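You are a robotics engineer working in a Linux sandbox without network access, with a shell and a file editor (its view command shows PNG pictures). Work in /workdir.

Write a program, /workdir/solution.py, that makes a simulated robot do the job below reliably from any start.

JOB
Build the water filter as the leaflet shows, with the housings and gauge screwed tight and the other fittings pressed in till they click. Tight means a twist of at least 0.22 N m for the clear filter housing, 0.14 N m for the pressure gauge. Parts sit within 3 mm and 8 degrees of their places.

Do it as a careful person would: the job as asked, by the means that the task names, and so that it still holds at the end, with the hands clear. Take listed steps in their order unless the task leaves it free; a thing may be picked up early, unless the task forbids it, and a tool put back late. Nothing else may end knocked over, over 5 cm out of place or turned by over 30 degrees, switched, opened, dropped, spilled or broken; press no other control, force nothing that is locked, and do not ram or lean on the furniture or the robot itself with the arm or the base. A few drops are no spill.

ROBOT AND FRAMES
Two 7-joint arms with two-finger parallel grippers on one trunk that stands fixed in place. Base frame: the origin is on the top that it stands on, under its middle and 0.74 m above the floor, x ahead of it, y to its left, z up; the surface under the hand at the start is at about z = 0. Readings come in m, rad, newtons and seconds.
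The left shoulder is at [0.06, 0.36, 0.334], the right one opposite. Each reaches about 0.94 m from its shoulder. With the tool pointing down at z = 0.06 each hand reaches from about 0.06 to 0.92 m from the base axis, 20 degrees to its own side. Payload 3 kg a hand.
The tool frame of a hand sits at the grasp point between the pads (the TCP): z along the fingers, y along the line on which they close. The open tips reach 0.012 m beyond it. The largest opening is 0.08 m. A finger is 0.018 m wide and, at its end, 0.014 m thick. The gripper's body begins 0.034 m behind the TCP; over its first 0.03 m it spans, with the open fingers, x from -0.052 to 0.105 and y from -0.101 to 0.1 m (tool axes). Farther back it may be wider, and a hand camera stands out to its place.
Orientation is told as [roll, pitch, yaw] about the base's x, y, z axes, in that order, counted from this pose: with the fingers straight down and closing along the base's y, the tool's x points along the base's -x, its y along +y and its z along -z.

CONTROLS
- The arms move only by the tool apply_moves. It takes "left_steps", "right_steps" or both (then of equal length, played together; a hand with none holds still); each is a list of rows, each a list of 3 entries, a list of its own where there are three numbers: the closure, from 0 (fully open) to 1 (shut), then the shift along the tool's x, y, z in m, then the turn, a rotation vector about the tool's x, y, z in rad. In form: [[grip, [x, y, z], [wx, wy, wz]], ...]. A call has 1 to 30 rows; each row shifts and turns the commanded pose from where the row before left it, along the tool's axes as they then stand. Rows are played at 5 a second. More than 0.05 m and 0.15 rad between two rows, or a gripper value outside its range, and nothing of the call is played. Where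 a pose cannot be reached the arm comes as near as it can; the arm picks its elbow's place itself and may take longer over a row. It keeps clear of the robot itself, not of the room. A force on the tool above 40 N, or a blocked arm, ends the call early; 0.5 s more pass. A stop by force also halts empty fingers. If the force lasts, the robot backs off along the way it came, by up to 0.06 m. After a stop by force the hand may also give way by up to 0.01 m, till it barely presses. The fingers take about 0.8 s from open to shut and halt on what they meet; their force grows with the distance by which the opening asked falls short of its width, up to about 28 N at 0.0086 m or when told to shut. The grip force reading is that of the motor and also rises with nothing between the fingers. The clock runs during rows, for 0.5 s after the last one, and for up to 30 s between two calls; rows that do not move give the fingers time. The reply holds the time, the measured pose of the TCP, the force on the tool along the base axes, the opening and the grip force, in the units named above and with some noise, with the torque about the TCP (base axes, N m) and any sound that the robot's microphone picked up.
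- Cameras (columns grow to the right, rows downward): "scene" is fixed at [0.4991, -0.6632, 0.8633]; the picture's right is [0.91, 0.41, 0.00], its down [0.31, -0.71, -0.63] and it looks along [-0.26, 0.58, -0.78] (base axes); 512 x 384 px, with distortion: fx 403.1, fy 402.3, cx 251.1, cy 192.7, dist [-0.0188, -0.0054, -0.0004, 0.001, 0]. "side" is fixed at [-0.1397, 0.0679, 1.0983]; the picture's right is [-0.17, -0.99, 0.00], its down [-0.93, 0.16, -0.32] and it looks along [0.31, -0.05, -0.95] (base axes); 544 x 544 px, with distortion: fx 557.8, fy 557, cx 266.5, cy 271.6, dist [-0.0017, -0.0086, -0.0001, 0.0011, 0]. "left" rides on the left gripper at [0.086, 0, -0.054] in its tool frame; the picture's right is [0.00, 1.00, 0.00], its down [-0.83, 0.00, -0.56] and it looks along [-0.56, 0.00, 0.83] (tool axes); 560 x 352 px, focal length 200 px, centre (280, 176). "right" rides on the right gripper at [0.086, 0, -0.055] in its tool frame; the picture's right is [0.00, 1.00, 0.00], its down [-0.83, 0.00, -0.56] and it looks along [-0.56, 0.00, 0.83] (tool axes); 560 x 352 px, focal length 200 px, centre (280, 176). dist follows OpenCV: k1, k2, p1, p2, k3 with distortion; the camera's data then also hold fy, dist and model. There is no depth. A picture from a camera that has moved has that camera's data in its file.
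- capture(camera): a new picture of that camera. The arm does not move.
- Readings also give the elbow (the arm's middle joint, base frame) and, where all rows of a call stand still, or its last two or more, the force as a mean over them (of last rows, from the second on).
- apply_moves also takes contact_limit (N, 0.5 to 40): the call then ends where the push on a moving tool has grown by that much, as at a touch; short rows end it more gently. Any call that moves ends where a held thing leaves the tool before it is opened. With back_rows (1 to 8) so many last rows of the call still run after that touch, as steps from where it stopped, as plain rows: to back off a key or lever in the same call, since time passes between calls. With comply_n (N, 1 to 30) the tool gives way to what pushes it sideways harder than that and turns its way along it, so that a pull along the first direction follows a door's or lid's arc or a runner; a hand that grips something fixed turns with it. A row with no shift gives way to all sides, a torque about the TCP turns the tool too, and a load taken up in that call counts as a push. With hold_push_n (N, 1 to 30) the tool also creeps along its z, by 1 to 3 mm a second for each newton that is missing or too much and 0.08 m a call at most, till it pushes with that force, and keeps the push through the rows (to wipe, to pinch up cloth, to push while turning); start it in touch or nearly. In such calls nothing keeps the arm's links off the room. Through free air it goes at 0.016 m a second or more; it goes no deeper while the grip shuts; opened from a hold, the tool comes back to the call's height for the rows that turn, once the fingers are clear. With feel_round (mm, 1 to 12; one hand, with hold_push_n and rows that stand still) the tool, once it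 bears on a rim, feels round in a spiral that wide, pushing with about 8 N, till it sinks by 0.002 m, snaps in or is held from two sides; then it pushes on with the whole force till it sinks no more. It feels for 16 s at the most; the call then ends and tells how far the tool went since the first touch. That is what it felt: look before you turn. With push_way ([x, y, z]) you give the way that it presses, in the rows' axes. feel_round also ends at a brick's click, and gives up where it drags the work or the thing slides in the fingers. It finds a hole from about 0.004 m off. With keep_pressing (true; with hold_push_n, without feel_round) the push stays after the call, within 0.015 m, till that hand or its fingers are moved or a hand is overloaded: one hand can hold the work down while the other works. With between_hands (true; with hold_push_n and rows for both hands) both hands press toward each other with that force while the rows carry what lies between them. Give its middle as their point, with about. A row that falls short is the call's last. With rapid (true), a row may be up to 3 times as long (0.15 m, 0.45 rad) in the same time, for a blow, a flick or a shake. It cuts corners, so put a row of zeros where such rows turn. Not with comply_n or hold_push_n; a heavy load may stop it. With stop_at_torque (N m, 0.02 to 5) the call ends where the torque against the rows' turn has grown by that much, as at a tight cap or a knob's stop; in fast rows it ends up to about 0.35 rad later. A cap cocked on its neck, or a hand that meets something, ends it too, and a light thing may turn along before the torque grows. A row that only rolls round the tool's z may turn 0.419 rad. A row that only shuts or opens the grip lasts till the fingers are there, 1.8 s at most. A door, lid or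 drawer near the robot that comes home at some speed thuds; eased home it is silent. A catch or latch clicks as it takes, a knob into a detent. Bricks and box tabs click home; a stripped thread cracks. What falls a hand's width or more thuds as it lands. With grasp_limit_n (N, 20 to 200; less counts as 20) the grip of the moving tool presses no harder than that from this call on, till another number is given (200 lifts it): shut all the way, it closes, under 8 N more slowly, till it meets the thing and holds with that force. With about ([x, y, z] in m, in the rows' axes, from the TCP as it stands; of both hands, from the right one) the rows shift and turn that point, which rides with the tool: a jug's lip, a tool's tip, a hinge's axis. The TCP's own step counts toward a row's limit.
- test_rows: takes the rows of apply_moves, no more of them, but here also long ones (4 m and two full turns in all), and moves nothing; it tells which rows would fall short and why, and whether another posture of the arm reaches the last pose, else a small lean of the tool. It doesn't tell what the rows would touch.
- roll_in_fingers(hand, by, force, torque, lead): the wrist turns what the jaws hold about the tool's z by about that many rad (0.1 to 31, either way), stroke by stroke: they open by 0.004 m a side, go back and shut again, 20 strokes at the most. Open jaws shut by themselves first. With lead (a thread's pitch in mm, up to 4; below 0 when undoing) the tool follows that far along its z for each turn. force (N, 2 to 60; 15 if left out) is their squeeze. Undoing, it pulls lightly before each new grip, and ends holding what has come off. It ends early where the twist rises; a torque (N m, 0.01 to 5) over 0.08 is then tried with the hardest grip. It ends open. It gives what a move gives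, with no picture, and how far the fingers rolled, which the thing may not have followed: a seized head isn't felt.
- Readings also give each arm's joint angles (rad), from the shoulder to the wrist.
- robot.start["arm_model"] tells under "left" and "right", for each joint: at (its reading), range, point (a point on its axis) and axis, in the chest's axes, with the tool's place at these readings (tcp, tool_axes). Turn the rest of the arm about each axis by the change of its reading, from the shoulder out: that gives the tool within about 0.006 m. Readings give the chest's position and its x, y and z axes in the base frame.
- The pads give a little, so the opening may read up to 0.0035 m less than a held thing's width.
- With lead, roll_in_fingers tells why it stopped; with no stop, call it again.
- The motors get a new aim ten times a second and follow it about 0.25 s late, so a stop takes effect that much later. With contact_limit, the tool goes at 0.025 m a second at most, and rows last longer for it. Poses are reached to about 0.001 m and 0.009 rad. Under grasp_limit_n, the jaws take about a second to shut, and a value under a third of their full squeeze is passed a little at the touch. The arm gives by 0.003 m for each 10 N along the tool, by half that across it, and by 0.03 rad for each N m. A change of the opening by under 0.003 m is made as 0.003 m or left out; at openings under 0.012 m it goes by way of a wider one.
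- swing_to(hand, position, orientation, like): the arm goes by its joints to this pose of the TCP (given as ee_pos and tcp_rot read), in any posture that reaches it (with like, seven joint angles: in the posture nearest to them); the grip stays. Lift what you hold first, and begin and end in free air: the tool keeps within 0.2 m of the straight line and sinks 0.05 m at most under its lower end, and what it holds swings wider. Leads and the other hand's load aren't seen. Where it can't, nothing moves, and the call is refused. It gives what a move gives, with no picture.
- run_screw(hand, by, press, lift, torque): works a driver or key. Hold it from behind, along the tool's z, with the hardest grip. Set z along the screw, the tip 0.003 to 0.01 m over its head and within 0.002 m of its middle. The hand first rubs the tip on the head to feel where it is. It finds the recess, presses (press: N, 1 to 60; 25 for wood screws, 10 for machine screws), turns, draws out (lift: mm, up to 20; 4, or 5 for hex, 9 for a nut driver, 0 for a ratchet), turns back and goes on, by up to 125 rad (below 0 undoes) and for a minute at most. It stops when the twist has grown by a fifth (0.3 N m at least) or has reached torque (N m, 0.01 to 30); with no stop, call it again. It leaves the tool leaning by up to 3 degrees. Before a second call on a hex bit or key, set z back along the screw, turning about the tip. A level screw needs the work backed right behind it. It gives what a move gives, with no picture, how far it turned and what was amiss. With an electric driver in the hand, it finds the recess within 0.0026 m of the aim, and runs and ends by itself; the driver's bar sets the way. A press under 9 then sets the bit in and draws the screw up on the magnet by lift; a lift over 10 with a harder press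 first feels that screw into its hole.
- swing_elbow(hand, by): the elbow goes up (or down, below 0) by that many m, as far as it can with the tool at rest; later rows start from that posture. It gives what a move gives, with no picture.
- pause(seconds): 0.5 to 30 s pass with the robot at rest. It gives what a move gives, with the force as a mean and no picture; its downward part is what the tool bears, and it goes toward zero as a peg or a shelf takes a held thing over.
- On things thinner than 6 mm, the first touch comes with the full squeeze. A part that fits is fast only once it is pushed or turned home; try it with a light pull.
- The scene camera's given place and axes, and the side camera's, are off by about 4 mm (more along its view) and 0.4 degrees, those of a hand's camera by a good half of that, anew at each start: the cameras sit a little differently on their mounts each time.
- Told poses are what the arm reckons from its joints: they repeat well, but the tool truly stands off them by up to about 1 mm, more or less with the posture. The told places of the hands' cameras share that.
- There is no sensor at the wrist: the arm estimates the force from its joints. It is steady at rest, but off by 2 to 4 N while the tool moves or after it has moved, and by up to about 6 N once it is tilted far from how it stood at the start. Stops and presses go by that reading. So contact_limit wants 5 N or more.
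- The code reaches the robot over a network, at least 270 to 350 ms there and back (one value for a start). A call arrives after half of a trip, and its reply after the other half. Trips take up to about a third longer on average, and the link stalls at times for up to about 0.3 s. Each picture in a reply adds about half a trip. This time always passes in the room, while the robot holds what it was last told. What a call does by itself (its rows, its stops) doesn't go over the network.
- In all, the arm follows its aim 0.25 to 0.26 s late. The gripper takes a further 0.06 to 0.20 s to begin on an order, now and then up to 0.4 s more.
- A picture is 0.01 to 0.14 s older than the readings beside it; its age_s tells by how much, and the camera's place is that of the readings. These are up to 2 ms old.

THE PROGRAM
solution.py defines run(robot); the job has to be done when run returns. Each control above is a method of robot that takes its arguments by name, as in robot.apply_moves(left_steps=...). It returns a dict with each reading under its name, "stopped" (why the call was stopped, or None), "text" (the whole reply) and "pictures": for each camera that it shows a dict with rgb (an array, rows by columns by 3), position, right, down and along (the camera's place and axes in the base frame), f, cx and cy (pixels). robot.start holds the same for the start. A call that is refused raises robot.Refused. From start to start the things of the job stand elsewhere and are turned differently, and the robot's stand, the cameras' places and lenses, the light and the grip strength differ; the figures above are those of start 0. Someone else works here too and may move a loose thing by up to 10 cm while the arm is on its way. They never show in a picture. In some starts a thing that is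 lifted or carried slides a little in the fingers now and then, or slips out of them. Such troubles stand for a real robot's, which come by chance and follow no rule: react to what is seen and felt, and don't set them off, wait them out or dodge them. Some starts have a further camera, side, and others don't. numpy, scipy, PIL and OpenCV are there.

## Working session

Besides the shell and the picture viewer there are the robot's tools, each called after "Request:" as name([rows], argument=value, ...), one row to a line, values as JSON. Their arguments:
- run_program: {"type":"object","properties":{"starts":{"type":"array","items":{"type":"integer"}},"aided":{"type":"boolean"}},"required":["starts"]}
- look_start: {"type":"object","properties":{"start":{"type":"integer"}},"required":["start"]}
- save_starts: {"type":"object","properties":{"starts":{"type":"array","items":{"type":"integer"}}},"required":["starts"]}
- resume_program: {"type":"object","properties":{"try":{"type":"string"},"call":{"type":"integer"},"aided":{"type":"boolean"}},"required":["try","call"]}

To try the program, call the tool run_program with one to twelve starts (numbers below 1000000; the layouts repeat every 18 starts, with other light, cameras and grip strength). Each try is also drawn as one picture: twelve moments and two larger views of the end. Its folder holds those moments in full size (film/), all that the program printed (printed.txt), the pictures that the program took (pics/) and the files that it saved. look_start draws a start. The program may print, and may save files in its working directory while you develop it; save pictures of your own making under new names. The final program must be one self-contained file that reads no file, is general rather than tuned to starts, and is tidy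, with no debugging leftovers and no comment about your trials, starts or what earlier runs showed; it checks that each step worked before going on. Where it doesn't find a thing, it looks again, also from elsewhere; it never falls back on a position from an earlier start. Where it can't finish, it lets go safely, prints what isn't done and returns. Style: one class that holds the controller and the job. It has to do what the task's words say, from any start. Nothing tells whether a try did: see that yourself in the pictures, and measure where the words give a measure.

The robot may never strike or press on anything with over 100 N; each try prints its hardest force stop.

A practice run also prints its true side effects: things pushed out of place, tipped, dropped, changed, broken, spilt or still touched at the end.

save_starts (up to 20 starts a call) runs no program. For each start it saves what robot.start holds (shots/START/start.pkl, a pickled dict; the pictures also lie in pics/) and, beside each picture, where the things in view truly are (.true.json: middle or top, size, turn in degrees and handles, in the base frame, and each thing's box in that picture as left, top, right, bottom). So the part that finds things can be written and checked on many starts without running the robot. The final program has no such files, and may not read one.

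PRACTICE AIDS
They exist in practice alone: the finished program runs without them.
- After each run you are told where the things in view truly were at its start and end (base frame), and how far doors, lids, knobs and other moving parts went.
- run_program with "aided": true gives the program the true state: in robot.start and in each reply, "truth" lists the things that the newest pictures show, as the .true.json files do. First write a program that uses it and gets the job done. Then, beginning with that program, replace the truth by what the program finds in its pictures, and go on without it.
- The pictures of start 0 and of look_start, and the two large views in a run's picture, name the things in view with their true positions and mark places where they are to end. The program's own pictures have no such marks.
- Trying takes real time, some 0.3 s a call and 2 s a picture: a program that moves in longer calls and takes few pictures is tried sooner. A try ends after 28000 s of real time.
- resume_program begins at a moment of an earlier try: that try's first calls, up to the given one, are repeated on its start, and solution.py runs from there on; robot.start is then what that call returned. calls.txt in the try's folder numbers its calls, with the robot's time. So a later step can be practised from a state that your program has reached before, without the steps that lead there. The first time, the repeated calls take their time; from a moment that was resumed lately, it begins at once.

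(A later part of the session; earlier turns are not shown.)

```bash
cd /workdir && ls src tools runs | head -80 && wc -l src/* && cat src/60_builder.py
```

```text
runs:
002_start3
003_start3
004_start4
005_start0
005_start1
005_start2
005_start3
005_start4
005_start5
005_start6
005_start7
005_start8
006_start10
006_start11
006_start12
006_start13
006_start14
006_start15
006_start16
006_start17
006_start9
007_start7
008_start25
008_start43
008_start61
008_start7
008_start79
009_start0
009_start1
009_start19
009_start25
009_start37
009_start55
009_start7
010_start19
010_start37
010_start55
011_start8
012_start0
012_start18
012_start36
013_start1
013_start7
014_start1
014_start19
014_start25
014_start43
014_start7

src:
10_geometry.py
20_models.py
30_vision.py
32_colour.py
34_search.py
36_track.py
40_arm.py
42_plan.py
44_ways.py
60_builder.py
90_dev.py
95_exp.py

tools:
_a.py
bad.sh
basic.py
build.sh
data.py
ed.py
exp.py
fits.py
l.sh
lib.py
m_all.py
m_base.py
m_cal.py
m_pad.py
m_parts.py
   250 src/10_geometry.py
    93 src/20_models.py
    93 src/30_vision.py
    76 src/32_colour.py
   321 src/34_search.py
    35 src/36_track.py
   113 src/40_arm.py
   334 src/42_plan.py
   107 src/44_ways.py
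   544 src/60_builder.py
    72 src/90_dev.py
     9 src/95_exp.py
  2047 total


# ---------------------------------------------------------------- the job

# Heights on the base, in mm, at which a part enters its place, at which the hand leaves it, and at which it ends.
HEIGHTS = {"ring": (55, 55, 34), **{colour: (56, 37, 37) for colour in COLLARS}, "housing": (129, 45.4, 38),
           "elbow": (47.7, 35.7, 35.7), "gauge": (45.5, 40, 36.3), "stopper": (45.5, 35, 35),
           "knob": (52.5, 40.5, 40.5), "spout": (53.5, 35.5, 35.5)}
LEAFLET_ORDER = ([("ring", place) for place in COLLARS.values()] + list(COLLARS.items())
                 + [("housing", place) for place in COLLARS.values()] + list(PORTS.items()))
PUSH_FITS = ("elbow", "stopper", "knob", "spout")
TIGHT_TWIST = {"housing": 0.22, "gauge": 0.14}
THREAD_RUN = 3 * 2 * math.pi
GREY_BOARD_PARTS = ("housing", "ring", "stopper", "elbow")
SEARCH_ORDER = ("grey board", "blue board", "leaflet", *["housing"] * 3, *["ring"] * 3, "green", "black", "cream",
                "stopper", "knob", "gauge", "elbow", "spout")
# Eye, heading and dip of the left camera for the first look round; the right one mirrors them.
SURVEY = (((0.30, 0.02, 0.31), -20, 80), ((0.30, 0.12, 0.29), -90, 70), ((0.33, 0.20, 0.33), 0, 85),
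          ((0.29, 0.34, 0.33), 0, 80), ((0.42, 0.47, 0.33), 0, 85), ((0.40, 0.52, 0.33), -80, 75))
TABLE = ((0.12, -0.6), (0.66, 0.62))
TABLE_SPOTS = [np.array([x, y, 0.03]) for x in (0.22, 0.46) for y in (-0.5, -0.25, 0, 0.25, 0.5)]
ARM_STIFFNESS = 3000


class FilterBuilder:
    """Builds the water filter. Whatever goes amiss raises a RuntimeError, and the step is planned anew."""

    def __init__(self, robot):
        self.robot, self.state, self.clicks = robot, robot.start, 0
        self.dice = np.random.default_rng(0)
        chest = frame(self.state["chest position"], np.transpose(self.state["chest axes"]))
        self.arms = [Record(name=name, side=side, chain=make_chain(self.state["arm_model"][name], chest), failures=[],
                            mount=Record(error=np.eye(4), doubt=8), closure=0.0, stance=None, part=None, grip=None)
                     for name, side in (("left", 1), ("right", -1))]
        for arm, other in (self.arms, self.arms[::-1]):
            arm.aim, arm.other, arm.idle_twin = self.tool(arm), other, arm_thing(other.chain, PARKED)
        self.things, self.missing = [make_thing("robot", np.eye(4))], []
        self.base, self.walls = None, make_thing("walls", frame((0.63, 0.63, 0)))
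        self.steps = [Record(kind=kind, place=place, part=None, run=0.0, done=False) for kind, place in LEAFLET_ORDER]

    # ........................................................... readings

    def read(self, arm, name):
        return np.array(self.state[f"{arm.name}_{name}"], float)

    def tool(self, arm):
        return frame(self.read(arm, "ee_pos"), Rotation.from_euler("xyz", self.read(arm, "tcp_rot")).as_matrix() @ DOWN)

    def bearing(self, arm):
        return self.read(arm, "contact_force")[2]

    def note(self, arm, reply, may_stop=False):
        """Takes in the reply to a move and keeps the commanded pose in step. Tells whether the move was stopped."""
        before, self.state = self.tool(arm), reply
        heard = [line for line in reply["text"].splitlines() if line.startswith("heard")]
        self.clicks += any("snap" in line or "click" in line for line in heard)
        tool, short = self.tool(arm), "out of reach" in reply["text"]
        if reply["stopped"] or short:
            arm.aim = tool
        elif pose_gap(before, tool)[0] > 0.02 and length(self.read(arm, "contact_force")) < 6:
            arm.aim = halfway(arm.aim, tool)
        if arm.part and self.read(arm, "opening") < 0.3 * arm.grip.width:
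            part, arm.part = arm.part, None
            part.pose = frame(tool[:3, 3] * (1, 1, 0))
            self.missing.append(part)
            raise RuntimeError(f"the {part.kind} slipped out of the fingers")
        if short or reply["stopped"] and not may_stop:
            raise self.failure(arm, "the arm did not get through")
        return bool(reply["stopped"])

    def failure(self, arm, why):
        """The error to raise where a stance has not worked; later plans avoid that stance."""
        arm.failures += [arm.stance.tool] if arm.stance else []
        return RuntimeError(why)

    # ............................................................. motion

    def play(self, arm, poses, **options):
        """Moves through the poses, one a row. Tells whether one of the options stopped it."""
        for first in range(0, len(poses), 30):
            rows = []
            for pose in poses[first:first + 30]:
                change = inverse(arm.aim) @ pose
                shift, spin = change[:3, 3].round(4), turn_vector(change).round(3)
                arm.aim = arm.aim @ frame(shift, turn(spin))
                rows.append([arm.closure, shift.tolist(), spin.tolist()])
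            if self.note(arm, self.robot.apply_moves(**{f"{arm.name}_steps": rows}, **options), bool(options)):
                return True
        return False

    def glide(self, arm, goal, step=0.045, **options):
        return self.play(arm, between(arm.aim, goal, step, 0.135), **options)

    def lower(self, arm, goal, step):
        """Comes down to the goal unless it is stopped twice at one height. Gives the height that is left."""
        left = np.inf
        while self.glide(arm, goal, step, contact_limit=8) and arm.aim[2, 3] - goal[2, 3] < left - 0.001:
            left = arm.aim[2, 3] - goal[2, 3]
        return self.tool(arm)[2, 3] - goal[2, 3]

    def relax(self, arm):
        """Takes the push off whatever the hand bears on."""
        if self.bearing(arm) > 7:
            self.glide(arm, shifted(arm.aim, (self.bearing(arm) - 2) / ARM_STIFFNESS * Z))

    def set_fingers(self, arm, opening):
        closure = round(float(np.clip(1 - opening / 0.08, 0, 1)), 3)
        if closure != arm.closure or self.read(arm, "opening") < opening - 0.003:
            arm.closure = closure
            self.play(arm, [arm.aim])
        return float(self.read(arm, "opening"))

    def swing(self, arm, rung):
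        """Goes by the joints to a pose and posture, or by rows along the same way."""
        start = self.read(arm, "joint angles")
        if length(start - rung.posture) > 0.2:
            angles = Rotation.from_matrix(rung.tool[:3, :3] @ DOWN).as_euler("xyz")
            try:
                reply = self.robot.swing_to(hand=arm.name, position=rung.tool[:3, 3].tolist(),
                                            orientation=angles.tolist(), like=rung.posture.tolist())
                arm.aim = rung.tool
                return self.note(arm, reply)
            except self.robot.Refused:
                pass
        tools = [arm.aim, *joint_frames(arm.chain, joint_line(start, rung.posture, 0.08))[1:-1, 7], rung.tool]
        return self.play(arm, [pose for a, b in zip(tools, tools[1:]) for pose in between(a, b, 0.045, 0.135)])

    def travel(self, stance, alone=True):
        """Takes a hand over everything to somewhere straight above a stance, with the other arm out of the way."""
        arm = stance.arm
        if alone:
            self.park(arm.other)
        if arm.closure == 1 and not arm.part:
            self.set_fingers(arm, self.read(arm, "opening") + 0.012)
        arm.stance, points = stance, [HAND_POINTS, finger_points(self.read(arm, "opening"))]
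        if arm.part:
            points.append(local(arm.grip.pose, probes(arm.part.kind).hull))
        start = Record(tool=arm.aim, posture=self.read(arm, "joint angles"))
        idle = arm_thing(arm.other.chain, self.read(arm.other, "joint angles"))
        way = plan_way(self.scene(), arm.chain, start, stance, np.vstack(points), idle)
        if way.cost == np.inf:
            raise self.failure(arm, "there is no free way for the arm")
        if way.rungs[0].tool[2, 3] > arm.aim[2, 3]:
            self.glide(arm, way.rungs[0].tool)
        for rung in way.rungs[1:]:
            self.swing(arm, rung)

    def park(self, arm):
        if length(self.read(arm, "joint angles") - PARKED) > 0.25:
            tool = joint_frames(arm.chain, PARKED)[0, 7]
            self.travel(Record(arm=arm, tool=tool, posture=PARKED), alone=False)
            self.sink_to(arm, tool)

    def sink_to(self, arm, tool):
        """Comes down through free air to a pose, if that lies much lower. Tells whether it did."""
        higher = arm.aim[2, 3] > tool[2, 3] + 0.01
        if higher:
            self.glide(arm, tool)
        return higher

    # ............................................................. seeing

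    def others(self, thing):
        return [other for other in self.things if other is not thing]

    def scene(self, without=None, arms=None, thorough=False):
        things = self.others(without) + [self.walls]
        return Record(arms=arms or [arm for arm in self.arms if not arm.part], things=things, thorough=thorough,
                      maps=relief(things + [make_thing("berth", np.eye(4))]))

    def snapshot(self, arm):
        picture = self.robot.capture(camera=arm.name)["pictures"][arm.name]
        return picture, arm.mount, self.tool(arm), float(self.read(arm, "opening"))

    def look(self, arm):
        return read_view(*self.snapshot(arm))

    def survey(self):
        """Looks over the whole table with both cameras, finds how they sit on the hands, and finds the things."""
        shots = []
        for arm in self.arms:
            self.glide(arm, frame((*arm.aim[:2, 3], 0.37), DOWN))
            self.glide(arm, frame((0.38, 0.05 + 0.35 * arm.side, 0.34), DOWN))
        for arm, (eye, heading, dip) in itertools.product(self.arms, SURVEY):
            self.glide(arm, lookout(np.multiply(eye, (1, arm.side, 1)), heading * arm.side, dip))
            shots.append(self.snapshot(arm))
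        views, mounts = [read_view(*shot) for shot in shots], [arm.mount for arm in self.arms]
        base = search("base", views, (0.1, -0.3), (0.6, 0.3), self.things, self.dice)
        if not base:
            raise RuntimeError("the base is not to be seen")
        refine([(view, base) for view in views], (6, 5, 4, 3, 2, 2, 1.5, 1), mounts)
        refine([pad_sighting(view) for view in views], (3, 2, 1.5, 1, 1, 0.7), mounts)
        for mount in mounts:
            mount.doubt = 3
        views = [read_view(*shot) for shot in shots]
        self.base = settle("base", base.pose[None], views, self.things, self.dice)
        self.things.append(self.base)
        left = 0.4 + table_edge(views[3:6], np.array([0.55, 0.4, 0]), Y, 0.35)
        self.walls.pose = frame((0.45 + table_edge(views[3:6], np.array([0.45, left - 0.17, 0]), X, 0.15), left, 0))
        for kind in SEARCH_ORDER:
            self.find_first(kind, views)

    def find_first(self, kind, views):
        """Finds a thing in the survey's views: a part round its own board first, then anywhere."""
        tray = "grey board" if kind in GREY_BOARD_PARTS else "blue board"
        boards = [thing.pose for thing in self.things if thing.kind == tray and kind not in FURNITURE]
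        areas = [(board[:2, 3] - 0.2, board[:2, 3] + 0.2) for board in boards] + [TABLE]
        hints, best = likely_poses(kind, self.things, self.dice), Record(score=0)
        for tries, area in zip((6, 12), areas):
            found = best.score < 0.8 and search(kind, views, *area, self.things, self.dice, hints, tries)
            best = found if found and found.score > best.score else best
        if best.score > (0.6 if kind in FURNITURE else 0.75):
            self.things.append(best)
            best.pose = best.pose if kind in FURNITURE else at_rest(kind, best.pose)
        elif kind not in FURNITURE:
            self.missing.append(best if best.score else make_thing(kind, (boards + [self.base.pose])[0]))

    def lose(self, thing):
        """The error to raise where a thing is not where it was; it is looked for before anything else is done."""
        self.things = self.others(thing)
        self.missing.append(thing)
        return RuntimeError(f"the {thing.kind} is not where it was")

    def look_round(self, place, count):
        """Views of a place on the table from several sides."""
        stances, views = lookouts(self.scene(), place), []
        for _ in range(count * bool(stances)):
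            arm = stances[0].arm
            now = self.read(arm, "joint angles")
            best = min(stances, key=lambda stance: stance.cost + 0.5 * length(stance.posture - now))
            self.travel(best)
            self.set_fingers(arm, 0.08)
            self.sink_to(arm, best.tool)
            views.append(self.look(arm))
            for stance in stances:
                stance.cost += 6 * math.exp(-(length(stance.eye - best.eye) / 0.13) ** 2)
        return views

    def find_again(self, thing):
        """Looks for a thing round where it was, then farther and farther away."""
        was, views = np.append(middle_of(thing)[:2], 0.03), []
        for place in [was] + sorted(TABLE_SPOTS, key=lambda spot: length(spot - was)):
            views += self.look_round(place, 3 if place is was else 2)
            hints = [shifted(turned(thing.pose, turn(spin * Z), was), (x, y, 0))
                     for x, y, spin in self.dice.normal(0, 1, (300, 3)) * self.dice.random((300, 1)) * (0.07, 0.07, 0.3)]
            screens = [other for other in self.things if thing is not self.base or not self.step_of(other)]
            found = search(thing.kind, views, place - 0.2, place + 0.2, screens, self.dice, hints + [thing.pose])
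            if found and found.score > 0.72:
                self.missing = [other for other in self.missing if other is not thing]
                self.things.append(thing)
                self.move_to(thing, found.pose if thing.kind in FURNITURE else at_rest(thing.kind, found.pose))
                self.check_neighbours(views[-3:], thing, middle_of(thing))
                return
        raise LookupError(f"the {thing.kind} is nowhere to be seen")

    def check_neighbours(self, views, target, place):
        """Makes sure that the loose parts round a place still are where they were, as far as they can be seen."""
        gone = []
        for thing in self.others(target):
            if thing.kind in HOLDS and not self.step_of(thing) and length((middle_of(thing) - place)[:2]) < 0.2:
                screens = self.others(thing) + [arm.part for arm in self.arms if arm.part]
                hull = carry(thing.pose, probes(thing.kind).hull)
                clear = [view for view in views if in_sight(view, hull, screens).mean() > 0.7]
                if clear and refit(thing.kind, thing.pose, clear, leeway(0.002, 0.03), screens, (2, 1)).score < 0.4:
                    gone.append(self.lose(thing))
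        if gone:
            raise gone[0]

    # ........................................................ bookkeeping

    def step_of(self, part):
        return next((step for step in self.steps if step.part is part), None)

    def seat(self, step, stage):
        """The pose of a step's part as it enters (0), as the hand leaves it (1) or at its end (2), or in between."""
        height = np.interp(stage, (0, 1, 2), HEIGHTS[step.kind])
        return self.base.pose @ frame(np.array([*step.place, height]) * MM, turn((step.kind == "elbow") * math.pi * Z))

    def seated_pose(self, step):
        return self.seat(step, 1 + step.run / THREAD_RUN if step.kind in TIGHT_TWIST else 2)

    def move_to(self, thing, pose):
        """Notes a thing's new pose; the parts that sit on the base go with it."""
        thing.pose = pose
        for step in self.steps:
            if step.part:
                step.part.pose = self.seated_pose(step)

    def track(self, thing, view):
        """Fits the base or a board to a close view. Gives the motion by which its pose was put right."""
        screens = self.others(thing) + [arm.part for arm in self.arms if arm.part]
        flat = frame(thing.pose[:3, 3] * (1, 1, 0), thing.pose[:3, :3])
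        seen = refit(thing.kind, flat, [view], leeway((0.003, 0.003, 0.0005), 0.02 * Z), screens, (5, 4, 3, 2, 1.5, 1, 1))
        if seen.fit < 0.4:
            raise self.lose(thing)
        change = seen.pose @ inverse(thing.pose)
        self.move_to(thing, seen.pose)
        return change

    # ........................................................... handling

    def approach(self, part, stance):
        """Brings the open fingers down round a part, as the camera shows it on the way. Gives the tool's goal."""
        arm, offset = stance.arm, inverse(part.pose) @ stance.tool
        self.travel(stance)
        self.set_fingers(arm, stance.opening)
        views = [self.look(arm)]
        self.check_neighbours(views, part, middle_of(part))
        top = carry(part.pose, probes(part.kind).hull)[:, 2].max()
        hover = top + 0.012 - carry(stance.tool, FINGER_POINTS)[:, 2].min()
        for closer in (True, False):
            if self.step_of(part):
                self.track(self.base, views[-1])
            seen = refit(part.kind, part.pose, views, leeway((0.003, 0.003, 0.0003), 0.03), self.others(part))
            if seen.score < 0.5:
                raise self.lose(part)
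            part.pose = part.pose if self.step_of(part) else at_rest(part.kind, seen.pose)
            tool = part.pose @ offset
            if np.any(np.greater(pose_gap(tool, stance.tool), (0.007, 0.15))):
                raise RuntimeError(f"the {part.kind} has moved a little")
            if not (closer and self.sink_to(arm, shifted(tool, hover * Z))):
                break
            views.append(self.look(arm))
        self.glide(arm, shifted(tool, (arm.aim[2, 3] - tool[2, 3] - 0.003) * Z))
        if self.lower(arm, tool, 0.004) > 0.003:
            self.glide(arm, shifted(tool, hover * Z))
            self.lose(part)
            raise self.failure(arm, f"the fingers met something beside the {part.kind}")
        self.relax(arm)
        return tool

    def close_on(self, part, stance):
        width = self.set_fingers(stance.arm, 0)
        if not max(stance.grip.width - 0.005, 0.0015) < width < stance.grip.width + 0.003:
            self.set_fingers(stance.arm, stance.opening)
            self.lose(part)
            raise self.failure(stance.arm, f"the fingers did not get the {part.kind}")

    def take(self, part, stance):
        arm = stance.arm
        tool = self.approach(part, stance)
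        self.close_on(part, stance)
        miss = local(tool, self.read(arm, "ee_pos")) * (1, 0, 1)
        arm.part, arm.grip = part, Record(**{**vars(stance.grip), "pose": stance.grip.pose @ frame(miss)})
        self.things = self.others(part)
        self.glide(arm, shifted(arm.aim, 0.024 * Z), 0.008)

    def line_up(self, stance):
        """Holds the part just over where it goes, as the camera shows both. Gives the part's pose there."""
        arm, part, goal = stance.arm, stance.arm.part, stance.part
        holders = [thing for thing in self.things if thing.kind in ("base", *SOCKETS) and (stance.depth or stance.final)]
        holder = min(holders, key=lambda thing: room_round([thing], goal[None, :3, 3], 0.1)[0], default=None)
        self.travel(stance)
        for closer in (True, False):
            view = self.look(arm)
            part.pose = refit_held(part.kind, view.tool @ inverse(arm.grip.pose), view, self.dice).pose
            arm.grip.pose = inverse(part.pose) @ view.tool
            if holder:
                goal = self.track(holder, view) @ goal
            if closer:
                self.check_neighbours([view], part, goal[:3, 3])
            tool = goal @ arm.grip.pose
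            if np.any(np.greater(pose_gap(tool, stance.tool), (0.008, 0.1))):
                raise RuntimeError(f"the {part.kind} needs another stance")
            if not (closer and self.sink_to(arm, shifted(tool, (stance.depth + 0.014) * Z))):
                break
        self.glide(arm, shifted(tool, (stance.depth + 0.006) * Z))
        return goal

    def feel_for_hole(self, arm, force):
        self.relax(arm)
        self.play(arm, [arm.aim] * 5, hold_push_n=force, feel_round=4, push_way=(-arm.aim[2, :3]).tolist())
        arm.aim = shifted(self.tool(arm), -max(0, self.bearing(arm) - 3) / ARM_STIFFNESS * Z)

    def insert(self, arm, tool, depth, click):
        """Lowers the held part into its place and, if it is to click, presses it home. Tells whether that worked."""
        clicks, slack = self.clicks, 0.0065 if click else 0.003
        left = self.lower(arm, tool, 0.003 if depth < 0.03 else 0.004)
        if left > slack and depth:
            self.feel_for_hole(arm, 26 if click else 9)
            tool = frame((*arm.aim[:2, 3], tool[2, 3]), tool[:3, :3])
            left = self.lower(arm, tool, 0.003)
        if click and self.clicks == clicks and left < slack:
            self.relax(arm)
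            self.glide(arm, shifted(tool, -0.009 * Z), 0.001, contact_limit=27)
        self.relax(arm)
        return self.clicks > clicks if click else left < slack or not depth

    def put(self, stance, step):
        """Sets the held part down at a stance; if that is its seat, makes sure that it sits there."""
        arm, part = stance.arm, stance.arm.part
        goal = self.line_up(stance)
        tool = goal @ arm.grip.pose
        if not self.insert(arm, tool, stance.depth, stance.final and part.kind in PUSH_FITS):
            self.glide(arm, shifted(arm.aim, 0.024 * Z), 0.006)
            raise self.failure(arm, f"the {part.kind} did not go in")
        arm.part, part.pose = None, self.seated_pose(step) if stance.final else goal
        self.things.append(part)
        self.set_fingers(arm, stance.opening)
        self.glide(arm, shifted(arm.aim, 0.04 * Z), 0.014)
        if stance.final:
            self.check_seat(arm, part, step)

    def check_seat(self, arm, part, step):
        """Looks whether a part that was let go sits in its place, and pushes a ring down that hangs on its collar."""
        for _ in range(5):
            view = self.look(arm)
            self.track(self.base, view)
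            seat, others = self.seated_pose(step), self.others(part)
            if part.kind == "ring":
                seen = refit_ring(seat, view, others)
            else:
                seen = refit(part.kind, seat, [view], leeway(0.001, 0.02), others)
            part.pose = seen.pose
            if seen.fit < 0.45:
                break
            if length(seen.pose[:3, 3] - seat[:3, 3]) < 0.003:
                step.part, step.done, part.pose = part, part.kind not in TIGHT_TWIST, seat
                return
            if part.kind != "ring":
                break
            arm = self.push_ring_down(part, step)
        raise self.lose(part)

    def push_ring_down(self, ring, step):
        """Strokes the high side of a ring outward off its collar and down with the fingertips. Gives the arm used."""
        outward = -unit(ring.pose[:3, 2] * (1, 1, 0)) * np.sign(ring.pose[2, 2])
        place = self.seat(step, 2)[:3, 3] + 0.0415 * outward + 0.005 * Z
        stance = plan_poke(self.scene(ring), place, azimuth_of(outward) + np.array([0, math.pi]))
        if stance.cost == np.inf:
            raise self.lose(ring)
        arm = stance.arm
        self.travel(stance)
        self.set_fingers(arm, 0)
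        self.sink_to(arm, shifted(stance.tool, 0.04 * Z))
        tool = self.track(self.base, self.look(arm)) @ stance.tool
        for out, up, pace in ((-4.5, 20, 20), (-4.5, 13, 3), (-2.4, 11, 1), (-2.4, 0, 3)):
            self.glide(arm, shifted(tool, (out * outward + up * Z) * MM), pace * MM, contact_limit=10)
        self.glide(arm, shifted(tool, 0.06 * Z), 0.02)
        return arm

    def turn_about(self, arm, axis, angle, sink, pace, **options):
        """Turns the hand about an upright axis as it sinks. Gives the angle by which it really turned."""
        start, count = arm.aim, math.ceil(abs(angle) / pace)
        poses = [shifted(turned(start, turn(share * angle * Z), axis), -share * sink * Z)
                 for share in np.arange(1, count + 1) / count]
        before = self.read(arm, "joint angles")
        self.play(arm, poses, **options)
        tools = joint_frames(arm.chain, joint_line(before, self.read(arm, "joint angles"), 0.3))[:, 7]
        return np.sum(wrap(np.diff(np.arctan2(tools[:, 1, 1], tools[:, 0, 1]))))

    def screw(self, step):
        """Turns a housing or the gauge down its thread, stroke by stroke, till the twist shows that it is tight."""
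        part, lead = step.part, (HEIGHTS[step.kind][1] - HEIGHTS[step.kind][2]) * MM / THREAD_RUN
        for thorough in (False, True):
            stroke = plan_stroke(self.scene(part, thorough=thorough), part.kind, self.seat(step, 2))
            if stroke.cost < 30:
                break
        if stroke.cost == np.inf:
            raise RuntimeError(f"there is no room to turn the {part.kind}")
        arm = stroke.arm
        stroke.tool = part.pose @ inverse(self.seat(step, 2)) @ stroke.tool
        self.approach(part, stroke)
        axis, quick = part.pose[:3, 3], {"pace": 0.3, "rapid": True} if stroke.tool[2, 2] < -0.99 else {"pace": 0.135}
        while step.run < 2 * THREAD_RUN:
            self.close_on(part, stroke)
            try:
                self.glide(arm, shifted(self.tool(arm), -0.001 * Z))
                free, swept = min(stroke.sweep, THREAD_RUN - 0.9 - step.run), 0.0
                if free > 0.1:
                    swept -= self.turn_about(arm, axis, -free, lead * free, stop_at_torque=0.8, **quick)
                slow = min(stroke.sweep - swept, max(THREAD_RUN + 0.25 - step.run - swept, 0.3))
                if slow > 0.1:
                    swept -= self.turn_about(arm, axis, -slow, lead * slow, 0.06, stop_at_torque=0.5)
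                step.run += swept
                self.play(arm, [arm.aim] * 2)
                held = self.read(arm, "moment")[2]
            finally:
                self.set_fingers(arm, stroke.opening)
            self.move_to(part, part.pose)
            if step.run > 0.8 * THREAD_RUN and held - self.read(arm, "moment")[2] > TIGHT_TWIST[part.kind] + 0.1:
                step.done = True
                return
            height = (part.pose @ stroke.grip.pose)[2, 3]
            self.turn_about(arm, axis, swept, arm.aim[2, 3] - height, **quick)
        step.run = 0.0
        raise self.failure(arm, f"the {part.kind} does not get tight")

    # ............................................................ the job

    def choose_move(self, step, detour):
        """The easiest next move of a fitting part toward a step's seat."""
        goal, depth = self.seat(step, 1), (HEIGHTS[step.kind][0] - HEIGHTS[step.kind][1]) * MM
        parts = [thing for thing in self.things if thing.kind == step.kind and not self.step_of(thing)]
        holder = next((arm for arm in self.arms if arm.part), None)
        for thorough in (False, True):
            if holder:
                held = {(holder.name, -1): Record(arm=holder, grip=holder.grip, number=-1, cost=0)}
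                moves = [plan_move(self.scene(None, [holder], thorough), holder.part, goal, depth, detour + 3, held)]
            else:
                moves = [plan_move(self.scene(part, None, thorough), part, goal, depth, detour) for part in parts]
            best = min(moves, key=lambda move: move.cost)
            if best.cost < 12:
                break
        if best.cost == np.inf:
            raise LookupError(f"there is no way to get the {step.kind} to its place")
        return best

    def advance(self, step, attempt):
        """Does the next thing that a step needs."""
        while self.missing:
            self.find_again(self.missing[0])
        if step.part:
            self.screw(step)
        else:
            move = self.choose_move(step, 2 + 2 * attempt)
            if not move.take.arm.part:
                self.take(move.part, move.take)
            self.put(move.put, step)

    def build(self):
        self.survey()
        for step in self.steps:
            for attempt in range(14):
                if step.done:
                    break
                try:
                    self.advance(step, attempt)
                except (RuntimeError, self.robot.Refused) as hitch:
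                    self.hitch = hitch
            else:
                raise LookupError(self.hitch)

    def run(self):
        try:
            self.build()
        except (LookupError, RuntimeError, self.robot.Refused) as reason:
            print(f"Not done: {', '.join(step.kind for step in self.steps if not step.done)} ({reason}).")
        for arm in self.arms:
            self.park(arm)


def run(robot):
    FilterBuilder(robot).run()
```

```bash
cd /workdir && cat src/90_dev.py src/95_exp.py; cat tools/l.sh tools/ed.py tools/build.sh
```

```text
# ---- development hooks
import pickle as _pk, time as _tm, traceback as _tb, os as _os
np.set_printoptions(suppress=True, linewidth=220, precision=1)
_D = Record(log=None, truth=[], calls=0, replies=None, time=0, depth=0, b=None, t0=_tm.time())
_KNOWN = ('time', 'left_', 'right_', 'chest', 'left joints allow', 'right joints allow', 'stops so far')
def _log(*a):
    _D.log.write(f"{_D.calls:4d} {_D.time:6.1f} " + " ".join(map(str, a)) + "\n"); _D.log.flush()
def _mm(v): return "[" + " ".join(f"{x*1000:.1f}" for x in v) + "]"
def _true(kind, pose):
    name = {'grey board': 'grey parts', 'blue board': 'blue parts'}.get(kind, kind)
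    mid = carry(pose, SHAPES[kind].middle)
    c = [t for t in _D.truth if name in t['name']]
    if not c: return _mm(mid) + ' tilt%.1f' % (angle_between(pose[:3, 2], Z) / DEG)
    t = min(c, key=lambda t: length(t['centre'] - mid))
    return f"{_mm(mid)} err{_mm(mid - t['centre'])} tilt {angle_between(pose[:3,2],Z)/DEG:.1f}/{t['tilt']}" + (f" yaw {azimuth_of(pose[:3,0])/DEG:.1f}/{t['yaw']}" if kind not in ROUND else '')
class _Rec:
    def __init__(s, robot):
        s._r = robot; s.start = robot.start; s.Refused = robot.Refused
        s._save('start', {}, robot.start)
    def _save(s, name, k, r):
        if _D.replies:
            if isinstance(r, dict): r = {**r, 'pictures': {c: {**p, 'rgb': cv2.imencode('.png', p['rgb'])[1]} for c, p in (r.get('pictures') or {}).items()}}
            _pk.dump((name, k, r), _D.replies); _D.replies.flush()
    def __getattr__(s, name):
        def call(**k):
            _D.calls += 1
            try: r = getattr(s._r, name)(**k)
            except s.Refused as e:
                s._save(name, k, str(e)); _log('REFUSED', name, str(e)[:150], k if name == 'swing_to' else ''); raise
            s._save(name, k, r)
            if name == 'capture': _D.truth = r.get('truth') or []; _log('  . capture', k['camera']); return r
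            _D.time = r['time']; h = k.get('hand') or ('left' if 'left_steps' in k else 'right')
            arm = _D.b.arms[h == 'right']; T = frame(r[h + '_ee_pos'], Rotation.from_euler('xyz', r[h + '_tcp_rot']).as_matrix() @ DOWN)
            extra = [l[:150] for l in r['text'].split('\n') if not l.startswith(_KNOWN)]
            _log('  .', h[0], 'swing' if name == 'swing_to' else len(k[h + '_steps']), {a: b for a, b in k.items() if not isinstance(b, (list, str))} or '', _mm(T[:3, 3]), 'e' + _mm(T[:3, 3] - arm.aim[:3, 3]), _mm(turn_vector(T[:3, :3] @ arm.aim[:3, :3].T)),
                 'F', r[h + '_contact_force'], 'Mz', r[h + '_moment'][2], 'op %.1f' % (r[h + '_opening'] * 1000), 'dq%.2f' % length(np.subtract(r[h + '_joint angles'], k['like'])) if 'like' in k else '', *(['!'] + extra if extra else []))
            return r
        return call
def _wrap(owner, name, before=None, after=None):
    f = owner[name] if isinstance(owner, dict) else getattr(owner, name)
    def g(*a, **k):
        if before: before(*a, **k)
        try: r = f(*a, **k)
        except Exception as e:
            if not getattr(e, 'told', 0): e.told = 1; _log('HITCH', type(e).__name__, e, '' if type(e) in (RuntimeError, LookupError) else _tb.format_exc())
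            raise
        if after: after(r, *a, **k)
        return r
    owner.__setitem__(name, g) if isinstance(owner, dict) else setattr(owner, name, g)
def _st(s): return f"{s.arm.name} {_mm(s.tool[:3,3])} tilt{angle_between(s.tool[:3,2],-Z)/DEG:.0f} op{s.opening*1000:.0f} c{s.cost:.1f}" if hasattr(s, 'tool') else 'held'
import sys as _sys
_G = globals()
_wrap(_G, 'refit', after=lambda t, kind, pose, *a, **k: _log('    fit', _sys._getframe(2).f_code.co_name, kind, 's%.2f f%.2f' % (t.score, t.fit), 'd' + _mm(middle_of(t) - carry(pose, t.shape.middle)), _true(kind, t.pose)))
_wrap(_G, 'refit_held', before=lambda kind, pose, *a: _log('    prior', kind, _true(kind, pose)))
_wrap(_G, 'search', after=lambda t, kind, *a, **k: _log('  search', kind, t and 's%.2f f%.2f ' % (t.score, t.fit) + _true(kind, t.pose)))
_wrap(_G, 'plan_way', after=lambda w, *a: _log('  way c%.1f' % w.cost, [round(r.tool[2, 3] * 1000) for r in getattr(w, 'rungs', [])]))
_wrap(_G, 'plan_stroke', after=lambda s, sc, kind, p: _log('STROKE', kind, s.cost < 1e9 and _st(s) + ' sweep%.0f' % (s.sweep / DEG)))
_wrap(FilterBuilder, 'choose_move', after=lambda m, *a: _log('MOVE', m.part.kind, _st(m.take), '->', _st(m.put), 'final' * m.put.final, 'w%.0f tips%.0f gc%.1f' % (m.put.grip.width * 1000, m.put.grip.tips * 1000, m.put.grip.cost), 'cpu%.0f real%.0f' % (_tm.process_time(), _tm.time() - _D.t0)))
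_wrap(FilterBuilder, 'advance', after=lambda r, b, step, n: step.done and _log('DONE', step.kind, 'run%.2f' % (step.run / 2 / math.pi) if step.run else ''))
_wrap(_G, 'plan_poke', after=lambda s, *a: _log('MOVE poke', s.cost < 1e9 and _st(s)))
def _peek(b, arm, *names):
    b.robot.capture(camera=arm.name); _log('    TRUE', [(t['name'].split()[-1], _mm(t['centre']), t['yaw'], t['tilt']) for t in _D.truth if any(n in t['name'] for n in names) and length((t['centre'] - b.tool(arm)[:3, 3])[:2]) < (0.2 if 'base' in t['name'] else .07)])
_wrap(FilterBuilder, 'survey'); _wrap(FilterBuilder, 'park')
def run(robot, record=True):
    _D.log = open('log.txt' if record else '/tmp/replay.txt', 'w'); _D.replies = record and open('replies.pkl', 'wb')
    _D.b = FilterBuilder(_Rec(robot))
    if 'DEV_SETUP' in _G: DEV_SETUP(_D.b)
    try: _D.b.run()
    except SystemExit: pass
    finally: _log('END', sum(s.done for s in _D.b.steps), 'cpu%.0f real%.0f' % (_tm.process_time(), _tm.time() - _D.t0))
_wrap(FilterBuilder, 'turn_about', after=lambda r, b, arm, axis, angle, *a, **k: angle < 0 and _peek(b, arm, 'housing', 'gauge', 'base'))
_wrap(FilterBuilder, 'insert', after=lambda r, b, arm, *a, **k: arm.part.kind in PORTS and _peek(b, arm, arm.part.kind, 'base'))
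def DEV_SETUP(b):
    n = int(_os.getcwd().split('start')[-1]) if 'start' in _os.getcwd() else int(_os.environ['START'])
    keep, limit = {7: ([6], 110), 25: ([9, 11], 150), 43: ([12, 13], 130), 1: ([0, 1, 2], 170), 19: ([10], 170)}[n]
    b.steps = [b.steps[k] for k in keep]
    def stop(*a, **k):
        if _D.calls > limit: raise SystemExit
    _wrap(FilterBuilder, 'play', before=stop)
#!/bin/bash
# l.sh RUN [from to [regex]]  : brief log, or the calls in a range
f=$(ls -d /workdir/runs/$1)/log.txt
if [ -z "$2" ]; then grep -E "MOVE|STROKE|HITCH|DONE|END|REFUSED" $f | sed -E 's/\.[0-9]([] ])/\1/g; s/ +/ /g; s/ nothing moved.*//' | cut -c1-170
else awk -v a=$2 -v b=$3 '$1>=a && $1<=b' $f | grep -E "${4:-.}" | grep -vE "check_neigh|capture" | sed -E "s/^ *([0-9]+) +[0-9.]+ +/\1 /; s/ +/ /g; s/stopped in row/stop/; s/\((left|right) hand\): the//; s/force on the tool passed its limit//; s/\(the readings.*//; s/; the commanded.*//; s/'//g" | cut -c1-190; fi
import glob
def sub(old,new,count=1):
    hits=[f for f in glob.glob('/workdir/src/*.py') if old in open(f).read()]
    assert len(hits)==1,(hits,old[:80])
    s=open(hits[0]).read(); assert s.count(old)==count,(s.count(old),old[:80]); open(hits[0],'w').write(s.replace(old,new))
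def span(start,end,new):
    hits=[f for f in glob.glob('/workdir/src/[1-8]*.py') if start in open(f).read()]
    assert len(hits)==1,(hits,start)
    s=open(hits[0]).read(); a=s.index(start); b=s.index(end,a+len(start)) if end else len(s); open(hits[0],'w').write(s[:a]+new+s[b:])
#!/bin/bash
# build.sh [final]
cd /workdir
if [ "$1" = final ]; then cat src/[1-6]*.py > solution.py; else cat src/[1-9]*.py > solution.py; fi
python -m py_compile solution.py && wc -l solution.py
```

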